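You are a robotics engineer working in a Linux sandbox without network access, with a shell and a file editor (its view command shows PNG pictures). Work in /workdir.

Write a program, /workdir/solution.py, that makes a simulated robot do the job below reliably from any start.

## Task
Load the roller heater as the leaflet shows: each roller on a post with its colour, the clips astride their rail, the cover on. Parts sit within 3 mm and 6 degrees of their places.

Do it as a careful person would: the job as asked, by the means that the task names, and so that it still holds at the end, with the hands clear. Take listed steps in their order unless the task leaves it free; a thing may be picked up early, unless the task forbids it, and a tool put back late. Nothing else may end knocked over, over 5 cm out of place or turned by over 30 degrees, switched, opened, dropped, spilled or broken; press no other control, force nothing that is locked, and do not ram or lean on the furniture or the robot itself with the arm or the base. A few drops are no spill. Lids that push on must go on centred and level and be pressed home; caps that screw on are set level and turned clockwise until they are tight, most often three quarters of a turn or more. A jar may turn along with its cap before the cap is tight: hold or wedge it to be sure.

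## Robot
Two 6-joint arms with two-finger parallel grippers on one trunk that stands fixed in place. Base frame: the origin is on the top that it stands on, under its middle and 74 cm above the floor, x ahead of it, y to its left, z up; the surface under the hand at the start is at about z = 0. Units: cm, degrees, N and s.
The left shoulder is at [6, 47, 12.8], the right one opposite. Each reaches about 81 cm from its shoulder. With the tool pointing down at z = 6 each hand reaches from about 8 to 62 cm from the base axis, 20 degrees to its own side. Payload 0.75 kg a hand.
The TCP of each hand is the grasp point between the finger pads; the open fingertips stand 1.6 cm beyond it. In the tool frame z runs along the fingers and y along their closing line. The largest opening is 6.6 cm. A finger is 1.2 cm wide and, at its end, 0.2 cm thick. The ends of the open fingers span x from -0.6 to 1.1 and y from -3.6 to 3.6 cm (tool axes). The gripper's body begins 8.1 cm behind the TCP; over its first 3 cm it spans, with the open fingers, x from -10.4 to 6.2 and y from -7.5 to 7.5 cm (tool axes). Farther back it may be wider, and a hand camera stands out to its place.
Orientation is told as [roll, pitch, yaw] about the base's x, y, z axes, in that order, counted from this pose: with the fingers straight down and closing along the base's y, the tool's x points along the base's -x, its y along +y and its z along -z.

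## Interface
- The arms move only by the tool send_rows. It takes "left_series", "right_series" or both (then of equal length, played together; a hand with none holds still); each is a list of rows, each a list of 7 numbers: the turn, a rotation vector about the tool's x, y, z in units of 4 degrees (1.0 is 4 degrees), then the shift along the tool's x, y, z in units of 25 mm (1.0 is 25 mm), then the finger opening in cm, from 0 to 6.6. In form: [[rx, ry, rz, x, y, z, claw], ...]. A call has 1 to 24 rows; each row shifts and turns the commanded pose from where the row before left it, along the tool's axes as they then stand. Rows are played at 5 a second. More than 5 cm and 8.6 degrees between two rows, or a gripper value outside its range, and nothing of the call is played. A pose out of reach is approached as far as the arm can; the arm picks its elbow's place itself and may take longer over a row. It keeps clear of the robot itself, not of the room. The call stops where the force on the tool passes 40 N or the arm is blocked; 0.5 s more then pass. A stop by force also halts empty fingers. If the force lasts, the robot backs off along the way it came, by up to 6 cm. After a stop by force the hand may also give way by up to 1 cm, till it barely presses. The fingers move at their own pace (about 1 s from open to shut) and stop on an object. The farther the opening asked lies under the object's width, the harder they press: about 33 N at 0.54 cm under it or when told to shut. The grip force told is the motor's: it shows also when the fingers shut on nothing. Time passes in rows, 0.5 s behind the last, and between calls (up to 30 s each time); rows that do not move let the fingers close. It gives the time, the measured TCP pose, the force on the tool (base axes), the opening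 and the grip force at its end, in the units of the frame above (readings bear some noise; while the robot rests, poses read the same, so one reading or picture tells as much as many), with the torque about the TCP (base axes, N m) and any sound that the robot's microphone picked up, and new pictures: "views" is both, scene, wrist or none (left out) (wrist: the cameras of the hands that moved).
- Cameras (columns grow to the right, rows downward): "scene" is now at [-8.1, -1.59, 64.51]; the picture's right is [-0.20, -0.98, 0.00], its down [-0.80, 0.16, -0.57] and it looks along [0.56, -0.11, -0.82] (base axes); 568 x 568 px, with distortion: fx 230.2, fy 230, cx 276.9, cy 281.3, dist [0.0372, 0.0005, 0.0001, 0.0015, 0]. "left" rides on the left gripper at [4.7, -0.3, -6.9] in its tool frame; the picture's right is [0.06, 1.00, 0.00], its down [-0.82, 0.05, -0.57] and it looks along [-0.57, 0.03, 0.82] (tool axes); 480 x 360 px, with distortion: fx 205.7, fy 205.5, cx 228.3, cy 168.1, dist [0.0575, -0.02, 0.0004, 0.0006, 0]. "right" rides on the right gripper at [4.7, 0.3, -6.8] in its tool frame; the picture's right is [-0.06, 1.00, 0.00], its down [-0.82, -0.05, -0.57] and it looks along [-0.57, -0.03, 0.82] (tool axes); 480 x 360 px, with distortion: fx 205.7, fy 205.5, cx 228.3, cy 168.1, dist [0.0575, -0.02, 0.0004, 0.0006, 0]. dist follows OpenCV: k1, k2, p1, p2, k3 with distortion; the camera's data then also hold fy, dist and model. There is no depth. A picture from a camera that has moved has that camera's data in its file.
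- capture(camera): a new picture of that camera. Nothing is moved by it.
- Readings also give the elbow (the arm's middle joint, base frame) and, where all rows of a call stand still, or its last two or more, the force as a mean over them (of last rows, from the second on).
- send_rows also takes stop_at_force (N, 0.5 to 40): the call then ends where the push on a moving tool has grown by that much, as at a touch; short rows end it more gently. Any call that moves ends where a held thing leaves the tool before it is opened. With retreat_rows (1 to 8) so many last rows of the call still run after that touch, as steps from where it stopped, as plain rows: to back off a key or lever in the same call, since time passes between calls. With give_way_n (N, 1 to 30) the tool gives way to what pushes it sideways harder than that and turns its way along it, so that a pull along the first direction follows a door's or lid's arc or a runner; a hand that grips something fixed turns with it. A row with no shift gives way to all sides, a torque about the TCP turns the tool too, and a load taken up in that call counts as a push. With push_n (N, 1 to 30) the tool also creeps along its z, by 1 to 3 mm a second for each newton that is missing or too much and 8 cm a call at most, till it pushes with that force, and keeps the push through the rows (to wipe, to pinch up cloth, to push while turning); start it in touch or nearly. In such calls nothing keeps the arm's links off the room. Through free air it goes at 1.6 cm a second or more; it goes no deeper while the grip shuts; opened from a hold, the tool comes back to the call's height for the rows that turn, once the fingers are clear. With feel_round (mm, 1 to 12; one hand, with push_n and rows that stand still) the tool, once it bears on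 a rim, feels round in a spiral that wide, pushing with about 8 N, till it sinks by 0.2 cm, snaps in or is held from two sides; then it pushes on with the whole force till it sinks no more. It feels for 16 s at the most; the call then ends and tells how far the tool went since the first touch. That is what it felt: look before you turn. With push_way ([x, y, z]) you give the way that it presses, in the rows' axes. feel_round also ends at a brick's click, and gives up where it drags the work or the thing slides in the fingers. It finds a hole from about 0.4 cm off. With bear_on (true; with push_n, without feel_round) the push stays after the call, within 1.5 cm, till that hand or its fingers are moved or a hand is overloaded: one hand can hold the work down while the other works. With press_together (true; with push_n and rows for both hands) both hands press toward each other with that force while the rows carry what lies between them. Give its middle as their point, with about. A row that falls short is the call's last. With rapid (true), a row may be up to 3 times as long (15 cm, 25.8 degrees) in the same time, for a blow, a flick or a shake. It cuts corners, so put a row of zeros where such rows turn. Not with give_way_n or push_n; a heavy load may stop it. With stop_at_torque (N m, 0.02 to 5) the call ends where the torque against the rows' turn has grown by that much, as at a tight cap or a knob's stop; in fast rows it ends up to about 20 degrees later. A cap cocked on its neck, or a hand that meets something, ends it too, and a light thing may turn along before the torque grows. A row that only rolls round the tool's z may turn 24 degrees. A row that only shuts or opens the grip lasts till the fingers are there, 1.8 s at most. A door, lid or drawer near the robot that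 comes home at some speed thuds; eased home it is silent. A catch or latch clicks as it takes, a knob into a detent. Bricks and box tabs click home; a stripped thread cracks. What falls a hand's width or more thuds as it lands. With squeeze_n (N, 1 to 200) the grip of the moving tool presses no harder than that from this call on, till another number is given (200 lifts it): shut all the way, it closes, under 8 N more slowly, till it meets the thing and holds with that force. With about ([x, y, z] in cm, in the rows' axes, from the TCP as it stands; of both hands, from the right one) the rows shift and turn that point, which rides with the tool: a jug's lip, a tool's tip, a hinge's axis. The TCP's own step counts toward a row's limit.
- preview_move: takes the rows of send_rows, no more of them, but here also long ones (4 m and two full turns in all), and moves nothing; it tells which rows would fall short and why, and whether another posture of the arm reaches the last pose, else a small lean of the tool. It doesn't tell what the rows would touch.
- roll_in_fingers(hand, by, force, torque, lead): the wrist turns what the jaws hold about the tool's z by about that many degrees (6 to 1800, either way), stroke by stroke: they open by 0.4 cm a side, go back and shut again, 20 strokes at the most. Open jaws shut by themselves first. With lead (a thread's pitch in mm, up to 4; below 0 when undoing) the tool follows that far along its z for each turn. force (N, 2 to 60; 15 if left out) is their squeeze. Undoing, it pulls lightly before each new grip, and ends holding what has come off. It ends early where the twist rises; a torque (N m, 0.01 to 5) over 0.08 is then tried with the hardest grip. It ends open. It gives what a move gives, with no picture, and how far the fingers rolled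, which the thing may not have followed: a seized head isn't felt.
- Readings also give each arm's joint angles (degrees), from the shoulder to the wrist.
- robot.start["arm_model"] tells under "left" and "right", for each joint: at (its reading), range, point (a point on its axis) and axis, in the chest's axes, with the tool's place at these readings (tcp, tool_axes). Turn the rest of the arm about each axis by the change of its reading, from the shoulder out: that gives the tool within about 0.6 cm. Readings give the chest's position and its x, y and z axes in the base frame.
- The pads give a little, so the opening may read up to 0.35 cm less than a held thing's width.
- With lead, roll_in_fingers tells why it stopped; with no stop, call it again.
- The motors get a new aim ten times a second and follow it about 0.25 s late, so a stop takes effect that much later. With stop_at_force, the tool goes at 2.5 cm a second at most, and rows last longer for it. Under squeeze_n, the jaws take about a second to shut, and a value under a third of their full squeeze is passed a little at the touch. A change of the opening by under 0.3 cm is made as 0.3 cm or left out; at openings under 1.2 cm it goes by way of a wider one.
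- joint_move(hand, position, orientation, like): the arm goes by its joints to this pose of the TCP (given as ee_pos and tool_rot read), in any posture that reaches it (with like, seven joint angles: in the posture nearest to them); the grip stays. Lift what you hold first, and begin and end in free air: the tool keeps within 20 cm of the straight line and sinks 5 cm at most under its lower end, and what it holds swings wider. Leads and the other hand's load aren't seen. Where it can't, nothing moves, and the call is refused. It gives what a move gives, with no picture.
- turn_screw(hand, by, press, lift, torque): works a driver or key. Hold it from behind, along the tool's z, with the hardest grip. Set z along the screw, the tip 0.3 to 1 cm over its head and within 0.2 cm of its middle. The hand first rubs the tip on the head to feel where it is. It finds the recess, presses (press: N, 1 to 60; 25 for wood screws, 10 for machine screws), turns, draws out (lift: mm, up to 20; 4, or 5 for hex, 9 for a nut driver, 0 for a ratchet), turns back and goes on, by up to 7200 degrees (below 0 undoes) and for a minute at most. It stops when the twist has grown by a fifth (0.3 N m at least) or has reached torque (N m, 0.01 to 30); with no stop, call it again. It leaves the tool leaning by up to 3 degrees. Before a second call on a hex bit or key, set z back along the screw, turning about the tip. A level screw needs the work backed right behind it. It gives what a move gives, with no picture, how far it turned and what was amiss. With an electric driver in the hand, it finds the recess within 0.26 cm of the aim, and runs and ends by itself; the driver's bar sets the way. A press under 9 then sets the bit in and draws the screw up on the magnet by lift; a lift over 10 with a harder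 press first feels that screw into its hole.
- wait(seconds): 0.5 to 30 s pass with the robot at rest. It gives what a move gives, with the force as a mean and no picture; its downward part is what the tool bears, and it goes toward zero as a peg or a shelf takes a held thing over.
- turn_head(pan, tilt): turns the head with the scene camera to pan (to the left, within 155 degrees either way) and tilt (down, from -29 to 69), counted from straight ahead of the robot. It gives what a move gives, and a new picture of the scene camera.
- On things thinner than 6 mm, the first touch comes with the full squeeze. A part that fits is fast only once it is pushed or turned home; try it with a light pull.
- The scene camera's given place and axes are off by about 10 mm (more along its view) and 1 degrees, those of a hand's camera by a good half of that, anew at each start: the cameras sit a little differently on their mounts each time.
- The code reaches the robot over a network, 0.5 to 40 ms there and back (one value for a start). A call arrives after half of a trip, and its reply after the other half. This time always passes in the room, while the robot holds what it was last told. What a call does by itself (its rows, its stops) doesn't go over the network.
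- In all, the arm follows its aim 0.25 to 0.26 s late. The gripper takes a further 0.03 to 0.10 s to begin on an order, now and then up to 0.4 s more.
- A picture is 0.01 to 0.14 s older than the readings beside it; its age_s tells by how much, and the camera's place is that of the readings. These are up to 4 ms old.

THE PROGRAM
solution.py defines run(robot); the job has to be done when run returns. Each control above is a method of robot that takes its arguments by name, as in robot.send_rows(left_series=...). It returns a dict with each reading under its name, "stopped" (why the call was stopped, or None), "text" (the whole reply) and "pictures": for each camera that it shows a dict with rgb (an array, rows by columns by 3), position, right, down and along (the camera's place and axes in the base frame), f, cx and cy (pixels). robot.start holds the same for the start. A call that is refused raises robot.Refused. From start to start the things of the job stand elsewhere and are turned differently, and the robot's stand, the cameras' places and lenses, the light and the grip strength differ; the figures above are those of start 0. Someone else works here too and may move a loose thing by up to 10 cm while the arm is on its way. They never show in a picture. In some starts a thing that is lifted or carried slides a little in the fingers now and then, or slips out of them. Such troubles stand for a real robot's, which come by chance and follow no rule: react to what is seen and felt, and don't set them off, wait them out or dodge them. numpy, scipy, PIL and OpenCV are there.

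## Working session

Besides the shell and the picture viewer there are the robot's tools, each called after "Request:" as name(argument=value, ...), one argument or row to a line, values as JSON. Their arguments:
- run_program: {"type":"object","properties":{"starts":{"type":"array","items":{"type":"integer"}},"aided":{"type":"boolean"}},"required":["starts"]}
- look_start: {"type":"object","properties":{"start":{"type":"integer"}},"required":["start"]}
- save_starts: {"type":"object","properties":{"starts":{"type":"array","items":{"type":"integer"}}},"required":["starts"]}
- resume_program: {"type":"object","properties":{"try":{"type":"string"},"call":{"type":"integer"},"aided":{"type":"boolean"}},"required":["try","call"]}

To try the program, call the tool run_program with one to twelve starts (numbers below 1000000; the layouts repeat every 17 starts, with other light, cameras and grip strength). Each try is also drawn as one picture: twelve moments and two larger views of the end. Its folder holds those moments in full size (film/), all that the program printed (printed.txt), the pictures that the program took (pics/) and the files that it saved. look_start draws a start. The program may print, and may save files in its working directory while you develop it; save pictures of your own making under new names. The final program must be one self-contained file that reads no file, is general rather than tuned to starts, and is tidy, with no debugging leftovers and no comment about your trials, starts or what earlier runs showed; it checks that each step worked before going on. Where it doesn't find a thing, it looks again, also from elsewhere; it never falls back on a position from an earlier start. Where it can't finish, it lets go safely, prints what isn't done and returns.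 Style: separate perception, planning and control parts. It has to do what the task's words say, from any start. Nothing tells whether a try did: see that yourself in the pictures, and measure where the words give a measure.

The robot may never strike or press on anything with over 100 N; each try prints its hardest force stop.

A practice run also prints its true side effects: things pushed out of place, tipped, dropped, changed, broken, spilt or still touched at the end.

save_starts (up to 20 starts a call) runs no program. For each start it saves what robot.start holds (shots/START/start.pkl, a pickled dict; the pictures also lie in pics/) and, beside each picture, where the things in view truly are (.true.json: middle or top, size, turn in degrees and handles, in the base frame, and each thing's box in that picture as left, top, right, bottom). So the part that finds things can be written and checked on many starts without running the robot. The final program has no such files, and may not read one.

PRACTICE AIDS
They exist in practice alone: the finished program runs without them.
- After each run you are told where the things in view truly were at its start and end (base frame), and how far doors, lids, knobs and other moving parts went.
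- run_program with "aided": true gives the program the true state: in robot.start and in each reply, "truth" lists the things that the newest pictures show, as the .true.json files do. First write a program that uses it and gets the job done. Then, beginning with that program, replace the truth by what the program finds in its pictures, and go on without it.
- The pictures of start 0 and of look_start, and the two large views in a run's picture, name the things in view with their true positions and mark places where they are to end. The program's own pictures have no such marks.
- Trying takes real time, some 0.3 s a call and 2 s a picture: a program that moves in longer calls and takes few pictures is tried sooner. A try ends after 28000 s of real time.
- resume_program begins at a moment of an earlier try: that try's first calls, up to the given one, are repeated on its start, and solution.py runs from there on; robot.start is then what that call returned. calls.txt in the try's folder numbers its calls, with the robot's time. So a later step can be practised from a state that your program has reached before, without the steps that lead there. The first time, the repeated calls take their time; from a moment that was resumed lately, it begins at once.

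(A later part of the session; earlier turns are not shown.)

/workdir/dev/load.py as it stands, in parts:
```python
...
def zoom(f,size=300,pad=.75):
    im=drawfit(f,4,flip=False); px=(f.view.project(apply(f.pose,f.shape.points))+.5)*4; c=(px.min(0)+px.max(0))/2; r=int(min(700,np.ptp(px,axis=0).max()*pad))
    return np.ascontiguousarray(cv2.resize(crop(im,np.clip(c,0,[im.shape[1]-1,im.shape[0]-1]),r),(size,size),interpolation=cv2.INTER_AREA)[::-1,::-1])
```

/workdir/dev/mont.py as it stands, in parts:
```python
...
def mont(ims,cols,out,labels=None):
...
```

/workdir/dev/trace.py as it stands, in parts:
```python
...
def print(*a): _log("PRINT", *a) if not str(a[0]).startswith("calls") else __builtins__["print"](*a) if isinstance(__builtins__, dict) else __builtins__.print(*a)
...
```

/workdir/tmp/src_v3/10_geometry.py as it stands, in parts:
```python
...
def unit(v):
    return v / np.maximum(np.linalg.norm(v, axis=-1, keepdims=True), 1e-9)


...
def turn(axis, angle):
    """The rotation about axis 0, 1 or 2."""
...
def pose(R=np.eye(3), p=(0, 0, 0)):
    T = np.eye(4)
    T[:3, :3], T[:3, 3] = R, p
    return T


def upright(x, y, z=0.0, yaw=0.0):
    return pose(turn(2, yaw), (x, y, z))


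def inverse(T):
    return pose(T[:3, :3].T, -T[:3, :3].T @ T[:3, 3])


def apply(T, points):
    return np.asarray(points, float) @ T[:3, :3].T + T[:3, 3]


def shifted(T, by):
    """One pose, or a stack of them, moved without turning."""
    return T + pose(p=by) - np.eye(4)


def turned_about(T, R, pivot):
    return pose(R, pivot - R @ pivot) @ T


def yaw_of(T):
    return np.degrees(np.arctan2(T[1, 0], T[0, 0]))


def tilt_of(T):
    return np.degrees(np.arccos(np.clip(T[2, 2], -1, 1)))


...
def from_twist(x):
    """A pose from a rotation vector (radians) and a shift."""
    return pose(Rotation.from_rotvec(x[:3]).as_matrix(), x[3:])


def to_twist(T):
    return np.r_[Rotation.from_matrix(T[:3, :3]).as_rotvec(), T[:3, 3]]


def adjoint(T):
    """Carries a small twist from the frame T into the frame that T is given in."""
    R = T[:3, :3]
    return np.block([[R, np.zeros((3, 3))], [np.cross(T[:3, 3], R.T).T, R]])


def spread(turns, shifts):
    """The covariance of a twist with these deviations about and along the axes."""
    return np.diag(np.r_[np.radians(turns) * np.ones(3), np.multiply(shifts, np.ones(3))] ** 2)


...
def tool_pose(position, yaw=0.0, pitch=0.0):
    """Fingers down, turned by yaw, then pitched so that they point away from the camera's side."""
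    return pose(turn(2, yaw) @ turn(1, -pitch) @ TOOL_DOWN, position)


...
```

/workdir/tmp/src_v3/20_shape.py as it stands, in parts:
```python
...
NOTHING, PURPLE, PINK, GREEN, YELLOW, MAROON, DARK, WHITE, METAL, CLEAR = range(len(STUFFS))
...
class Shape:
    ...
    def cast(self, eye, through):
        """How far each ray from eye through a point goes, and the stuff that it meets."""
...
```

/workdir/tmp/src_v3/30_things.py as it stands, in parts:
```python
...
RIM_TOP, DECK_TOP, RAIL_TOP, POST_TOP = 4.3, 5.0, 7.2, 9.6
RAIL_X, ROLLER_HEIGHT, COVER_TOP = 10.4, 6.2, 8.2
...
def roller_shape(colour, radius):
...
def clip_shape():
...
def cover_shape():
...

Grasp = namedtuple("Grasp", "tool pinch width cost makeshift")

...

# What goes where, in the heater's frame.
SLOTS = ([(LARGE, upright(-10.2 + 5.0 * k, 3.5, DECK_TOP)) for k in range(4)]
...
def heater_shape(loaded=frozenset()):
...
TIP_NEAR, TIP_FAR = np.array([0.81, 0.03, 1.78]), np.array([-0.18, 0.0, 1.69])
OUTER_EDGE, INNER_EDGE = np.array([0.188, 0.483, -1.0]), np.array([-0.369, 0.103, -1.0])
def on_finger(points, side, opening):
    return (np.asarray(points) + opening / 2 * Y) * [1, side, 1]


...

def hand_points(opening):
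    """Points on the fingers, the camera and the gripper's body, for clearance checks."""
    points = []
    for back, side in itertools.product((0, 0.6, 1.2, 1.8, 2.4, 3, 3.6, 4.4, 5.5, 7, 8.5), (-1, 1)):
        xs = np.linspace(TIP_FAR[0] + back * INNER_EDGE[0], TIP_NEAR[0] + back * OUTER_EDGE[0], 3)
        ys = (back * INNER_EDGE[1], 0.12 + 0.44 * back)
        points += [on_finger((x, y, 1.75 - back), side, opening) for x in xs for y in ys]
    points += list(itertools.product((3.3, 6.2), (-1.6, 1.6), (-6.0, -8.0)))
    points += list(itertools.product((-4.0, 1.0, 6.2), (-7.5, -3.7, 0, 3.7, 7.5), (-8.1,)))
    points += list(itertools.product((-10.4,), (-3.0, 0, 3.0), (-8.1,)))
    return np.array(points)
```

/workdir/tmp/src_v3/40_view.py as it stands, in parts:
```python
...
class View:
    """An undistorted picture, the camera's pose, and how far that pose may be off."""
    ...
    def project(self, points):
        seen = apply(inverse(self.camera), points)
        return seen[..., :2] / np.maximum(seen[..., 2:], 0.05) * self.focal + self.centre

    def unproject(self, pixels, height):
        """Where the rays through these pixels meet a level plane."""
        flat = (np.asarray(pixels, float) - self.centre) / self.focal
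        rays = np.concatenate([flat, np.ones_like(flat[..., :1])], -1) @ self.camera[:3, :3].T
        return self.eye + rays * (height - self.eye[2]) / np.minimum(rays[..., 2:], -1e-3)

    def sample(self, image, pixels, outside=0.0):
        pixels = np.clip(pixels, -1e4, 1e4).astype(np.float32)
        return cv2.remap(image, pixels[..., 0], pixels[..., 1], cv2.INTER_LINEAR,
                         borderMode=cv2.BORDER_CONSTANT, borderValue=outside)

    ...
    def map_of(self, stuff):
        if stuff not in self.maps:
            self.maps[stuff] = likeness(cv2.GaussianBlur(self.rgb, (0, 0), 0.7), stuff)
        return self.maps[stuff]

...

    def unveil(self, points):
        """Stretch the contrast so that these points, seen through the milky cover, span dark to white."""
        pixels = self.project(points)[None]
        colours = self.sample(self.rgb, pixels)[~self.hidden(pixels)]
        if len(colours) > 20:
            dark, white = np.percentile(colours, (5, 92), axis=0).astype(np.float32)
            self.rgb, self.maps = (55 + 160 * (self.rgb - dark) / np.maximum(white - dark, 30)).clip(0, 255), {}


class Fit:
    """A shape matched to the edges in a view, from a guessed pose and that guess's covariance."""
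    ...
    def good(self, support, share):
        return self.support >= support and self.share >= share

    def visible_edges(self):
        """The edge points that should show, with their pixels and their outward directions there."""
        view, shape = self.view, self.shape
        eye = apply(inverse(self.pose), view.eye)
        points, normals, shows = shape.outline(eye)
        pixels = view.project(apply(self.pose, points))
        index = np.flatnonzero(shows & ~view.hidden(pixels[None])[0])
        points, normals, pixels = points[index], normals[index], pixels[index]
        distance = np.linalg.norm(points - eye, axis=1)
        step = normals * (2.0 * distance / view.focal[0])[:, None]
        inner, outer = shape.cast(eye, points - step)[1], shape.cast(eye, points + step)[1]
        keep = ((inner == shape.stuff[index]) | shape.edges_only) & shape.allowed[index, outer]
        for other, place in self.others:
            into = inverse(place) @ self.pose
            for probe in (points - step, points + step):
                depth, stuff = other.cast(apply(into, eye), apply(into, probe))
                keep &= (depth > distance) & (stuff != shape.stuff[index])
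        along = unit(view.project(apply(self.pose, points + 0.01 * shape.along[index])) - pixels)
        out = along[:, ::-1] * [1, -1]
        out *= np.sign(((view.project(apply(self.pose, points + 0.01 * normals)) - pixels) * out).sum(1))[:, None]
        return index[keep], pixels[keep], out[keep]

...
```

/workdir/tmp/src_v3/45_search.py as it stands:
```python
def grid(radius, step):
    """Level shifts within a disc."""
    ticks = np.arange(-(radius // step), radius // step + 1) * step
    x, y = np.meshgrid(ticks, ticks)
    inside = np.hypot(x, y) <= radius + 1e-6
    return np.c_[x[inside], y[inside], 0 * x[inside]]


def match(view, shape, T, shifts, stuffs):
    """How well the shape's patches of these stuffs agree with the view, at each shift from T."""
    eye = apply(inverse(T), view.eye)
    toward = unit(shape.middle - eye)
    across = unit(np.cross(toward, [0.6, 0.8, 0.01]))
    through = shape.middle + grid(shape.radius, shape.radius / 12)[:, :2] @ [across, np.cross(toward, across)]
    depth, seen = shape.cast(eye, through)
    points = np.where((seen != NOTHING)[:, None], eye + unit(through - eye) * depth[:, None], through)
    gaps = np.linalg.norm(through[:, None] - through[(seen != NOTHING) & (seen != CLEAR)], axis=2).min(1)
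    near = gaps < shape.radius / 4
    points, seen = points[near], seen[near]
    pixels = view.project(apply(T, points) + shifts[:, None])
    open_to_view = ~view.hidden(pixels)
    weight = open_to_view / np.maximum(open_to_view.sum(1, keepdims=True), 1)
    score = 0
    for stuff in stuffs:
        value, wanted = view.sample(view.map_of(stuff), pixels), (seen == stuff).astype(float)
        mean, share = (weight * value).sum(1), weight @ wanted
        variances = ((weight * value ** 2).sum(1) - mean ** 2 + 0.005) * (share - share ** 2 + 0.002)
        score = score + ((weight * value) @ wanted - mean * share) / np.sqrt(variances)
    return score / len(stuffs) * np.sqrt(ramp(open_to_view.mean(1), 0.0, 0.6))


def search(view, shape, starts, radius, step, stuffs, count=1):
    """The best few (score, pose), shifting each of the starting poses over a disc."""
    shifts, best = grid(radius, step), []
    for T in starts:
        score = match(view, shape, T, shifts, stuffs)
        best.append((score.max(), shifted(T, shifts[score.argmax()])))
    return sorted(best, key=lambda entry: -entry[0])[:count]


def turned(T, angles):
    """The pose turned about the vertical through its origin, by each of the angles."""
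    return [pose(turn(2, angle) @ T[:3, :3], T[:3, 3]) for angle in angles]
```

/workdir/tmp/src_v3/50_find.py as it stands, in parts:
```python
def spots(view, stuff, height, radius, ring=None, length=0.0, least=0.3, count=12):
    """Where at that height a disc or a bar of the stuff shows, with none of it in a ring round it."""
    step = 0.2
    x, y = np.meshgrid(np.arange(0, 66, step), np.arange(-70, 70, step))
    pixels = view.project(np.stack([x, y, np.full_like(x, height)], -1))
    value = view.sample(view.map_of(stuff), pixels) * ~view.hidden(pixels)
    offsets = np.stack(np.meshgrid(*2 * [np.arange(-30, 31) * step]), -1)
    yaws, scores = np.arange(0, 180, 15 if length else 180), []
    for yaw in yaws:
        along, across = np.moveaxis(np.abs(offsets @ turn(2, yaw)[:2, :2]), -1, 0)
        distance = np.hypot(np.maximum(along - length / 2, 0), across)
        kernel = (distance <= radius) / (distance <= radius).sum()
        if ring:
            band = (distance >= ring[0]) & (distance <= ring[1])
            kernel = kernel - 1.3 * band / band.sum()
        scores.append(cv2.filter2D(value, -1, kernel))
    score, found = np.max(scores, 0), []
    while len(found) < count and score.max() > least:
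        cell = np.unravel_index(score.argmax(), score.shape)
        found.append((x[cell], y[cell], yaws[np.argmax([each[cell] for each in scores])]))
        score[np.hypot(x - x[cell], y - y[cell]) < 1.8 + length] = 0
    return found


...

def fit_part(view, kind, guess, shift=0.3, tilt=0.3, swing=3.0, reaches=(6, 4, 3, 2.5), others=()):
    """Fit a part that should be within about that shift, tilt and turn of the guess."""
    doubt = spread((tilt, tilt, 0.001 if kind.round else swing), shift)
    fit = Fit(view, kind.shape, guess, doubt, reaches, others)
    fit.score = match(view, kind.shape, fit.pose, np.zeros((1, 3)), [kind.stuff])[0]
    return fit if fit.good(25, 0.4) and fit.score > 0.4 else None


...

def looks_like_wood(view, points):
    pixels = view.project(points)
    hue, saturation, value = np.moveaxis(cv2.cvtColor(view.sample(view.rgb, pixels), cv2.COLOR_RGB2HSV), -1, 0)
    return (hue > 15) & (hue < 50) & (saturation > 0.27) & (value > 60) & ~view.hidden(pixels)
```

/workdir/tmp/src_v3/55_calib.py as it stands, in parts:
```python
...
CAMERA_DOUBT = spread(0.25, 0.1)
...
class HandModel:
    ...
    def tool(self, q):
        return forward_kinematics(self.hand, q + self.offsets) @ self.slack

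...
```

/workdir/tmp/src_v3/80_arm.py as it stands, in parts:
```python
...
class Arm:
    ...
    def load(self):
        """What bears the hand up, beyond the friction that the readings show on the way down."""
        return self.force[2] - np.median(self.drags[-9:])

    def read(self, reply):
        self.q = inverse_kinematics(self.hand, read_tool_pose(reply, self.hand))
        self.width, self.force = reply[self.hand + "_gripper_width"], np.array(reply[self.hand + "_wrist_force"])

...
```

View /workdir/tmp/a.png

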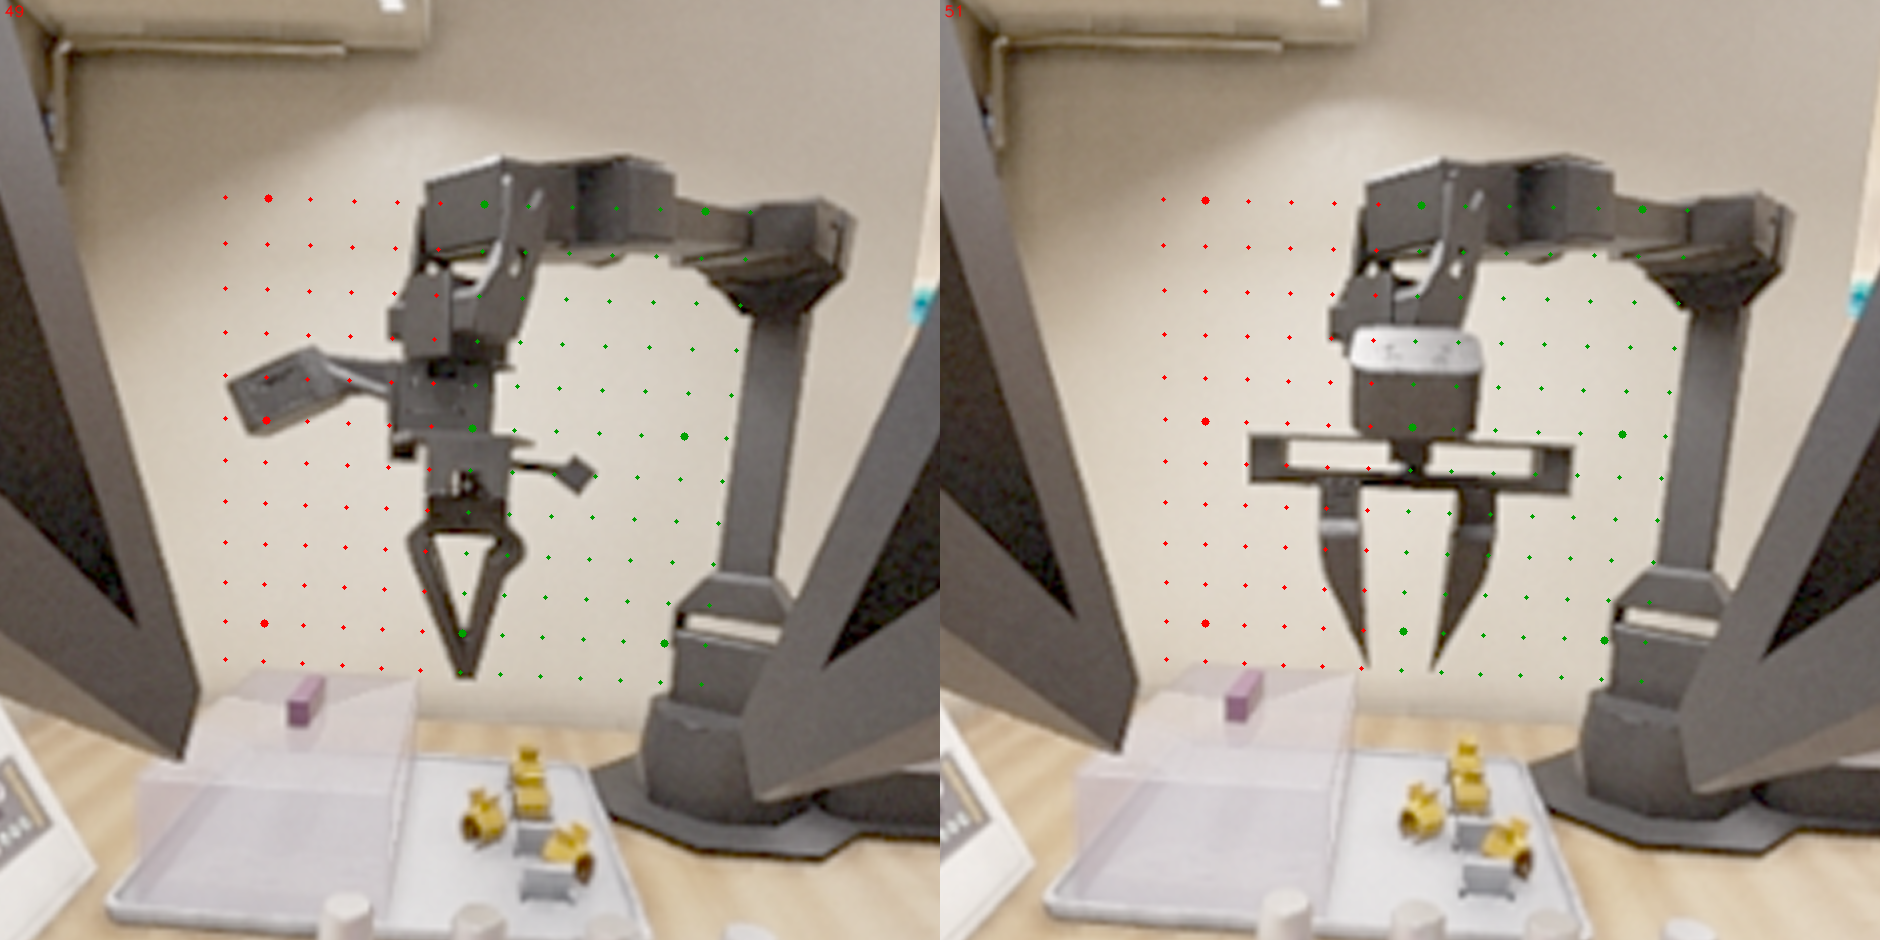

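```bash
cd /workdir && python3 - <<'E'
import re
def sub(f,a,b,n=1):
    s=open(f).read(); assert s.count(a)>=1,(f,a); s=s.replace(a,b) if n==0 else s.replace(a,b,n); open(f,'w').write(s)
def between(f,a,b,new):
    s=open(f).read(); i=s.index(a); j=s.index(b,i) if b else len(s); open(f,'w').write(s[:i]+new+s[j:])

f='src/30_things.py'
between(f,'Grasp = namedtuple','# What goes where','''Grasp = namedtuple("Grasp", "tool pinch width makeshift")
ALL_ROUND = range(-175, 180, 10)


def grasps(width, depth, height, yaw=0, pitches=(0, 8, 16, 24)):
    """Tool poses in a part's frame that pinch it at that height, that far from the TCP along the fingers.

    Grasps from all round are makeshift: they serve only to put the part down somewhere else.
    """
    pinch, tools = np.array([0.28, 0, depth]), [tool_pose((0, 0, 0), yaw, pitch) for pitch in pitches]
    return [Grasp(shifted(tool, height * Z - apply(tool, pinch)), pinch, width, pitches is ALL_ROUND) for tool in tools]


class Kind:
    """A sort of part.

    blocks      its bulk, as (half x, half y, radius, top) of rounded prisms
    entry       the height over its seat at which it meets its post, rail or deck
    rests       the ways that it can lie on the table, other than upright
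    resistance  the force that it may take to get past the entry
    lean        the tilt on its seat beyond which it is set right
    easy        the hand's tilt at its seat that costs 1 in a plan
    turns       the turns about its axis that leave it as it is
    """

    def __init__(self, name, stuff, shape, blocks, grasps, entry, rests=(), resistance=7, lean=3.0, easy=35):
        self.name, self.stuff, self.shape, self.blocks = name, stuff, shape, np.array(blocks, float)
        self.grasps, self.entry, self.resistance, self.lean, self.easy = grasps, entry, resistance, lean, easy
        self.round, self.height = not self.blocks[:, :2].any(), self.blocks[:, 3].max()
        self.turns = np.array([upright(0, 0, 0, angle) for angle in range(0, 360, 10 if self.round else 180)])
        lying = [pose(R, -R @ shape.middle) for R in rests]
        self.rests = [shifted(T, -self.span(T)[0] * Z) for T in lying]

    def corners(self, place):
        """Points that mark out the part's bulk."""
        ring = np.array([turn(2, angle)[:, 0] for angle in range(0, 360, 30)])
        bulk = [np.sign(ring.round(3)) * [half_x, half_y, 0] + radius * ring + z * Z
                for (half_x, half_y, radius, top), low in zip(self.blocks, (0, self.blocks[0, 3])) for z in (low, top)]
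        return apply(place, np.concatenate(bulk))

    def span(self, place):
        """The heights of the part's lowest and highest points."""
        heights = self.corners(place)[:, 2]
        return heights.min(), heights.max()


def roller_kind(name, colour, radius):
    width, height = 2 * radius - 0.17, ROLLER_HEIGHT - 2.1
    return Kind(name, colour, roller_shape(colour, radius), [(0, 0, radius, ROLLER_HEIGHT)],
                grasps(width, 1.7, height) + grasps(width, 1.15, height, 0, ALL_ROUND), POST_TOP - DECK_TOP,
                rests=[turn(1, 90)])


ROLLERS = LARGE, MEDIUM, SMALL = (roller_kind("large purple roller", PURPLE, 1.85),
                                  roller_kind("medium pink roller", PINK, 1.415),
                                  roller_kind("small green roller", GREEN, 1.125))
CLIP = Kind("clip", YELLOW, clip_shape(), [(1.22, 1.2, 0, 2.4), (0.95, 0.8, 0, 3.85)],
            grasps(1.65, 0.42, 3.8, 90) + grasps(2.3, 1.2, 2.25, 0, ALL_ROUND) + grasps(2.3, 1.4, 1.45, 90, ALL_ROUND),
            RAIL_TOP - DECK_TOP, rests=[turn(0, 90), turn(1, 98)], resistance=26, easy=18)
COVER = Kind("cover", MAROON, cover_shape(), [(13.3, 7.3, 0, COVER_TOP), (3.5, 0.8, 0, COVER_TOP + 2)],
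             grasps(1.45, 1.1, COVER_TOP + 1.1), DECK_TOP - RIM_TOP, lean=1.2)
KINDS = (*ROLLERS, CLIP, COVER)  # in the leaflet's order

''')
between(f,'def hand_points',None,'''@functools.lru_cache(maxsize=None)
def hand_points(opening):
    """Points on the fingers, and a little outside the rest of the hand, for clearance checks."""
    points = []
    for back, side in itertools.product((0, 0.6, 1.2, 1.8, 2.4, 3, 3.6, 4.4, 5.2, 6, 7.5), (-1, 1)):
        xs = np.linspace(max(TIP_FAR[0] - 0.4 * back, -2.6), min(TIP_NEAR[0] + 0.05 * back * (back + 1), 2.7), 3)
        ys = (back * INNER_EDGE[1], min(0.12 + 0.44 * back, 2.7))
        points += [on_finger((x, y, 1.75 - back), side, opening) for x in xs for y in ys]
    points += itertools.product((-2.6, 2.6), np.linspace(-7.8, 7.8, 7), [-6.7])  # the fingers' rail
    points += [(x, y, z) for x, z in ((4.0, -7.0), (5.6, -6.3), (6.8, -7.6)) for y in (-1.2, 1.2)]  # the camera
    points += [(x, y, z) for x, z in ((-6, -10), (-10.9, -8.7), (-12.5, -11.2)) for y in (-2.6, 0, 2.6)]  # a bracket
    points += itertools.product((-4, 4), (-3.5, 3.5), (-12, -17, -22))  # the wrist
    return np.array(points)


''')

f='src/40_view.py'
sub(f,'''    def unveil(self''','''    def without(self, stuff, things):
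        """A copy that leaves out where these things, given as (shape, pose), show that stuff."""
        height, width = self.blind.shape
        through = self.unproject(np.stack(np.meshgrid(np.arange(1, width, 3), np.arange(1, height, 3)), -1), 0.0)
        shows = np.zeros(through.shape[:2], np.float32)
        for shape, place in things:
            seen = shape.cast(apply(inverse(place), self.eye), apply(inverse(place), through.reshape(-1, 3)))[1]
            shows[seen.reshape(shows.shape) == stuff] = 1
        view = copy.copy(self)
        view.blind = np.maximum(self.blind, cv2.resize(cv2.dilate(shows, np.ones((3, 3))), (width, height)))
        return view

    def unveil(self''')

f='src/45_search.py'
between(f,'    through = shape.middle + grid','    pixels = view.project','''    ticks = np.linspace(-shape.radius, shape.radius, 25)
    through = shape.middle + np.stack(np.meshgrid(ticks, ticks), -1).reshape(-1, 2) @ [across, np.cross(toward, across)]
    depth, seen = shape.cast(eye, through)
    points = np.where((seen != NOTHING)[:, None], eye + unit(through - eye) * depth[:, None], through)
    solid = ((seen != NOTHING) & (seen != CLEAR)).reshape(25, 25).astype(np.uint8)
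    near = cv2.dilate(solid, np.ones((5, 5))).ravel() > 0
    points, seen = points[near], seen[near]
''')

f='src/50_find.py'
between(f,'def fit_part','def looks_like_wood','''def part_doubt(kind, shift, tilt, swing):
    return spread((tilt, tilt, 0.001 if kind.round else swing), shift)


def scored_fit(view, kind, guess, doubt, reaches, others):
    fit = Fit(view, kind.shape, guess, doubt, reaches, others)
    fit.score = match(view, kind.shape, fit.pose, np.zeros((1, 3)), [kind.stuff])[0]
    return fit


def fit_part(view, kind, guess, shift=0.3, tilt=0.3, swing=3.0, reaches=(6, 4, 3, 2.5), others=()):
    """Fit a part that should be within about that shift, tilt and turn of the guess."""
    fit = scored_fit(view, kind, guess, part_doubt(kind, shift, tilt, swing), reaches, others)
    return fit if fit.good(25, 0.4) and fit.score > 0.4 else None


def best_of(fits):
    return max(filter(None, fits), key=lambda fit: fit.score + fit.share, default=None)


def find_part(view, kind, guess, radius, swing=0, others=()):
    """Search for a part within a radius and a turn of the guess."""
    step = 4 if kind is COVER else 12
    starts = [guess] if kind.round else turned(guess, np.arange(-(swing // step), swing // step + 1) * step)
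    rough = search(view, kind.shape, starts, radius, max(0.15, radius / 12), [kind.stuff], count=3)
    return best_of(fit_part(view, kind, T, swing=6, others=others) for score, T in rough if score > 0.35)


def find_seated(view, kind, seat, others):
    """A part on its seat, or some way up its post or rail."""
    play = 0.25 if kind is COVER else 0.1
    return best_of(fit_part(view, kind, shifted(seat, rise * Z), (play, play, 0.3), 0.6 * kind.lean, 2, others=others)
                   for rise in np.arange(0, kind.entry + 0.3, 0.5))


def find_held(view, kind, tool, grasp, others):
    """A part between the fingers, which may have slid or swivelled there."""
    def fit_at(T):
        return fit_part(view, kind, T, 0.25, 2.5, 2.5, (8, 6, 4, 3, 2.5), others)

    fit = fit_at(tool @ inverse(grasp.tool))
    if fit and fit.score > 0.55 and fit.share > 0.6 and not grasp.makeshift:
        return fit
    slides = grid(1.5, 0.25)[:, :2] @ tool[:3, [0, 2]].T
    swivelled = [tool @ turned_about(inverse(grasp.tool), turn(1, angle), grasp.pinch) for angle in range(-48, 49, 6)]
    return best_of([fit, *(fit_at(T) for _, T in best_shifts(view, kind.shape, swivelled, slides, [kind.stuff], 6))])


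def handle_spots(view, foot):
    return spots(view, MAROON, foot + COVER_TOP + 1.3, 0.7, (2.2, 3.0), 5.6, 0.5, 3)


def find_standing(view, kind):
    """The poses of all parts of a kind that stand on the table or on a tray, and how doubtful each is."""
    if kind.round:
        size, radius, swing = kind.blocks[0, 2], 0.4, 0
        places = spots(view, kind.stuff, FOOT + ROLLER_HEIGHT, 0.42 * size, (0.62 * size, 0.92 * size), least=0.2)
    elif kind is CLIP:
        places, radius, swing = spots(view, YELLOW, FOOT + 2.2, 1.1, least=0.5), 1.0, 90
    else:
        places, radius, swing = handle_spots(view, FOOT), 1.5, 12
    found = []
    for x, y, yaw in places:
        fit = find_part(view, kind, upright(x, y, FOOT, yaw), radius, swing)
        if fit and fit.score > 0.55 and fit.share > 0.5 and abs(fit.pose[2, 3] - FOOT) < 1.0:
            middle = apply(fit.pose, kind.shape.middle)
            x, y, _ = view.unproject(view.project(middle), FOOT + kind.shape.middle[2])
            found.append((upright(x, y, FOOT, yaw_of(fit.pose)), np.trace(fit.covariance[3:, 3:])))
    return found


def find_stains(view, kind, floor):
    """Points at which a part may lie, any way up, on a floor of that height."""
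    height = floor + (COVER_TOP if kind is COVER else 0) + 1.3
    places = handle_spots(view, floor) if kind is COVER else spots(view, kind.stuff, height, 0.7, least=0.55)
    return [np.array([x, y, height]) for x, y, _ in places]


def triangulate(views, stuff, near):
    """The middle of the patch of that stuff that the views share round a point."""
    points = near + grid(4.0, 0.25) + np.arange(max(0.8 - near[2], -6), 8, 0.25)[:, None, None] * Z
    votes = 0
    for view in views:
        patches = np.where(view.blind > 0, 0.3, view.map_of(stuff)).astype(np.float32)
        votes = votes + view.sample(cv2.GaussianBlur(patches, (0, 0), 4), view.project(points))
    return points[votes >= 0.9 * votes.max()].mean(0) if votes.max() > 0.45 * len(views) else None


def attitudes(kind):
    """Rotations that cover all ways that a part may lie."""
    count = np.arange(160 if kind.round else 110)
    tilts = np.degrees(np.arccos(1 - 2 * count / count[-1]))
    return [turn(2, 137.5 * k) @ turn(1, tilt) @ turn(2, spin) for k, tilt in zip(count, tilts)
            for spin in range(0, 180, 180 if kind.round else 20) if kind.rests or tilt < 50]


def fit_jointly(views, kind, guess, others):
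    """Fit a part to several views at once. Returns how well it agrees with them, and its pose."""
    carry = adjoint(pose(p=kind.shape.middle))
    loose = carry @ part_doubt(kind, 0.4, 6, 6) @ carry.T
    for reach in (8, 8, 6, 5, 4, 3):
        fits = [Fit(view, kind.shape, guess, loose, [reach], others) for view in views]
        weights = [np.linalg.inv(fit.covariance + spread(0.3, 0.08)) for fit in fits]
        pull = sum(weight @ to_twist(inverse(guess) @ fit.pose) for weight, fit in zip(weights, fits))
        guess = guess @ from_twist(np.linalg.solve(sum(weights), pull))
    fits = [scored_fit(view, kind, guess, spread(0.3, 0.05), [3], others) for view in views]
    return np.average([fit.score + fit.share for fit in fits], weights=[fit.expected + 1 for fit in fits]) / 2, guess


def find_fallen(views, kind, near, others):
    """The pose of a part that lies any way round a point, from several views, or None."""
    middle = triangulate(views, kind.stuff, near)
    if middle is None:
        return None
    guesses, shifts = [pose(R, middle - R @ kind.shape.middle) for R in attitudes(kind)], grid(0.6, 0.3)
    guesses.sort(key=lambda T: -sum(match(view, kind.shape, T, shifts, [kind.stuff]).max() for view in views))
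    agreement, place = max((fit_jointly(views, kind, T, others) for T in guesses[:16]), key=lambda entry: entry[0])
    return place if agreement > 0.6 and kind.span(place)[0] > -1.0 else None


''')
sub(f,'def spots(','''FOOT = 0.5  # about the height at which a loose part stands, on a tray or on the table


def spots(''')
f='src/45_search.py'
between(f,'def search(','def turned','''def best_shifts(view, shape, starts, shifts, stuffs, count):
    """The best few (score, pose), trying each of the starting poses at each of the shifts."""
    best = []
    for T in starts:
        score = match(view, shape, T, shifts, stuffs)
        best.append((score.max(), shifted(T, shifts[score.argmax()])))
    return sorted(best, key=lambda entry: -entry[0])[:count]


def search(view, shape, starts, radius, step, stuffs, count=1):
    return best_shifts(view, shape, starts, grid(radius, step), stuffs, count)


''')
E
cat > tmp/f5.py <<'E'
import sys; sys.path.insert(0,'dev')
from load import *
D=pickle.load(open('tmp/v016.pkl','rb')); H=D['heater']
def V(k):
    rgb,blind,cam,f,c=D['views'][k]; v=View.__new__(View); v.rgb=rgb.astype(np.float32); v.blind=blind.astype(np.float32); v.camera=cam; v.focal=f; v.centre=c; v.doubt=CAMERA_DOUBT; v.maps={}; return v
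others=[(heater_shape(),H)]
cases=[(CLIP,(25.8,-39.9,1.8),98,(177,185,187,189)),(CLIP,(23.2,-45,2.5),43,(177,185,187,189)),(CLIP,(18.5,-46.5,2.8),20,(183,185,189,141)),(CLIP,(20.2,-31.3,2.5),0,(177,179,181,183)),
 (LARGE,(18.2,35.3,2.9),81,(70,200,204)),(SMALL,(17.9,6.9,1.1),90,(105,204,218)),(MEDIUM,(23.6,17.9,3.7),0,(70,200,204,218)),(COVER,(38.4,-37.5,10),0,(183,187,196,189))]
if __name__=='__main__':
  ims=[]
  for kind,c,tilt,ks in cases:
    t0=time.time(); views=[V(k).without(kind.stuff,others) for k in ks]; near=np.array([c[0]+1,c[1]-.5,1.8 if kind is not COVER else 10])
    m=triangulate(views,kind.stuff,near); 
    if len(sys.argv)>1: triangulate0=triangulate; triangulate=lambda *a: np.array(c)+[.2,.1,0]
    T=find_fallen(views,kind,near,others)
    if len(sys.argv)>1: triangulate=triangulate0
    print(kind.name,c,tilt,'tri',m,T is not None and (apply(T,kind.shape.middle),round(tilt_of(T)),round(fit_jointly(views,kind,T,others)[0],2)),'%.1fs'%(time.time()-t0),flush=True)
    for v in (views+views)[:4]:
        ims.append(zoom(Fit(v,kind.shape,T,spread(.3,.05),[3],others),230) if T is not None else np.zeros((230,230,3),np.uint8))
  mont(ims,8,'tmp/a.png',list(range(len(ims))))
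E
python3 tmp/f5.py
```

```text
clip (25.8, -39.9, 1.8) 98 tri [ 25.879 -40.141   2.258] (array([ 25.949, -39.865,   1.643]), 99, np.float64(0.8)) 8.1s
clip (23.2, -45, 2.5) 43 tri [ 22.971 -45.523   2.952] (array([ 23.273, -44.922,   2.339]), 43, np.float64(0.83)) 7.8s
clip (18.5, -46.5, 2.8) 20 tri [ 18.157 -46.269   2.294] (array([ 18.524, -46.474,   2.744]), 21, np.float64(0.74)) 7.4s
clip (20.2, -31.3, 2.5) 0 tri [ 20.171 -31.377   2.604] (array([ 20.284, -31.308,   2.128]), 3, np.float64(0.83)) 8.0s
large purple roller (18.2, 35.3, 2.9) 81 tri [18.15  35.8    2.825] (array([18.213, 35.832,  2.825]), 79, np.float64(0.92)) 1.3s
small green roller (17.9, 6.9, 1.1) 90 tri [17.138  6.811  1.462] (array([17.652,  6.762,  0.719]), 85, np.float64(0.77)) 1.3s
medium pink roller (23.6, 17.9, 3.7) 0 tri [23.424 17.702  1.906] (array([23.703, 18.055,  3.286]), 178, np.float64(0.8)) 1.7sTraceback (most recent call last):
  File "/workdir/tmp/f5.py", line 15, in <module>
    T=find_fallen(views,kind,near,others)
  File "/workdir/src/50_find.py", line 161, in find_fallen
    guesses.sort(key=lambda T: -sum(match(view, kind.shape, T, shifts, [kind.stuff]).max() for view in views))
    ~~~~~~~~~~~~^^^^^^^^^^^^^^^^^^^^^^^^^^^^^^^^^^^^^^^^^^^^^^^^^^^^^^^^^^^^^^^^^^^^^^^^^^^^^^^^^^^^^^^^^^^^^^
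  File "/workdir/src/50_find.py", line 161, in <lambda>
    guesses.sort(key=lambda T: -sum(match(view, kind.shape, T, shifts, [kind.stuff]).max() for view in views))
                                ~~~^^^^^^^^^^^^^^^^^^^^^^^^^^^^^^^^^^^^^^^^^^^^^^^^^^^^^^^^^^^^^^^^^^^^^^^^^^
  File "/workdir/src/50_find.py", line 161, in <genexpr>
    guesses.sort(key=lambda T: -sum(match(view, kind.shape, T, shifts, [kind.stuff]).max() for view in views))
                                    ~~~~~^^^^^^^^^^^^^^^^^^^^^^^^^^^^^^^^^^^^^^^^^^^
  File "/workdir/src/45_search.py", line 22, in match
    open_to_view = ~view.hidden(pixels)
                    ~~~~~~~~~~~^^^^^^^^
  File "/workdir/src/40_view.py", line 65, in hidden
    return self.sample(self.blind, pixels, outside=1.0) > 0.01
           ~~~~~~~~~~~^^^^^^^^^^^^^^^^^^^^^^^^^^^^^^^^^
  File "/workdir/src/40_view.py", line 61, in sample
    return cv2.remap(image, pixels[..., 0], pixels[..., 1], cv2.INTER_LINEAR,
           ~~~~~~~~~^^^^^^^^^^^^^^^^^^^^^^^^^^^^^^^^^^^^^^^^^^^^^^^^^^^^^^^^^
                     borderMode=cv2.BORDER_CONSTANT, borderValue=outside)
                     ^^^^^^^^^^^^^^^^^^^^^^^^^^^^^^^^^^^^^^^^^^^^^^^^^^^^
cv2.error: OpenCV(4.12.0) /io/opencv/modules/imgproc/src/imgwarp.cpp:1703: error: (-215:Assertion failed) !_map1.empty() in function 'remap'
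```

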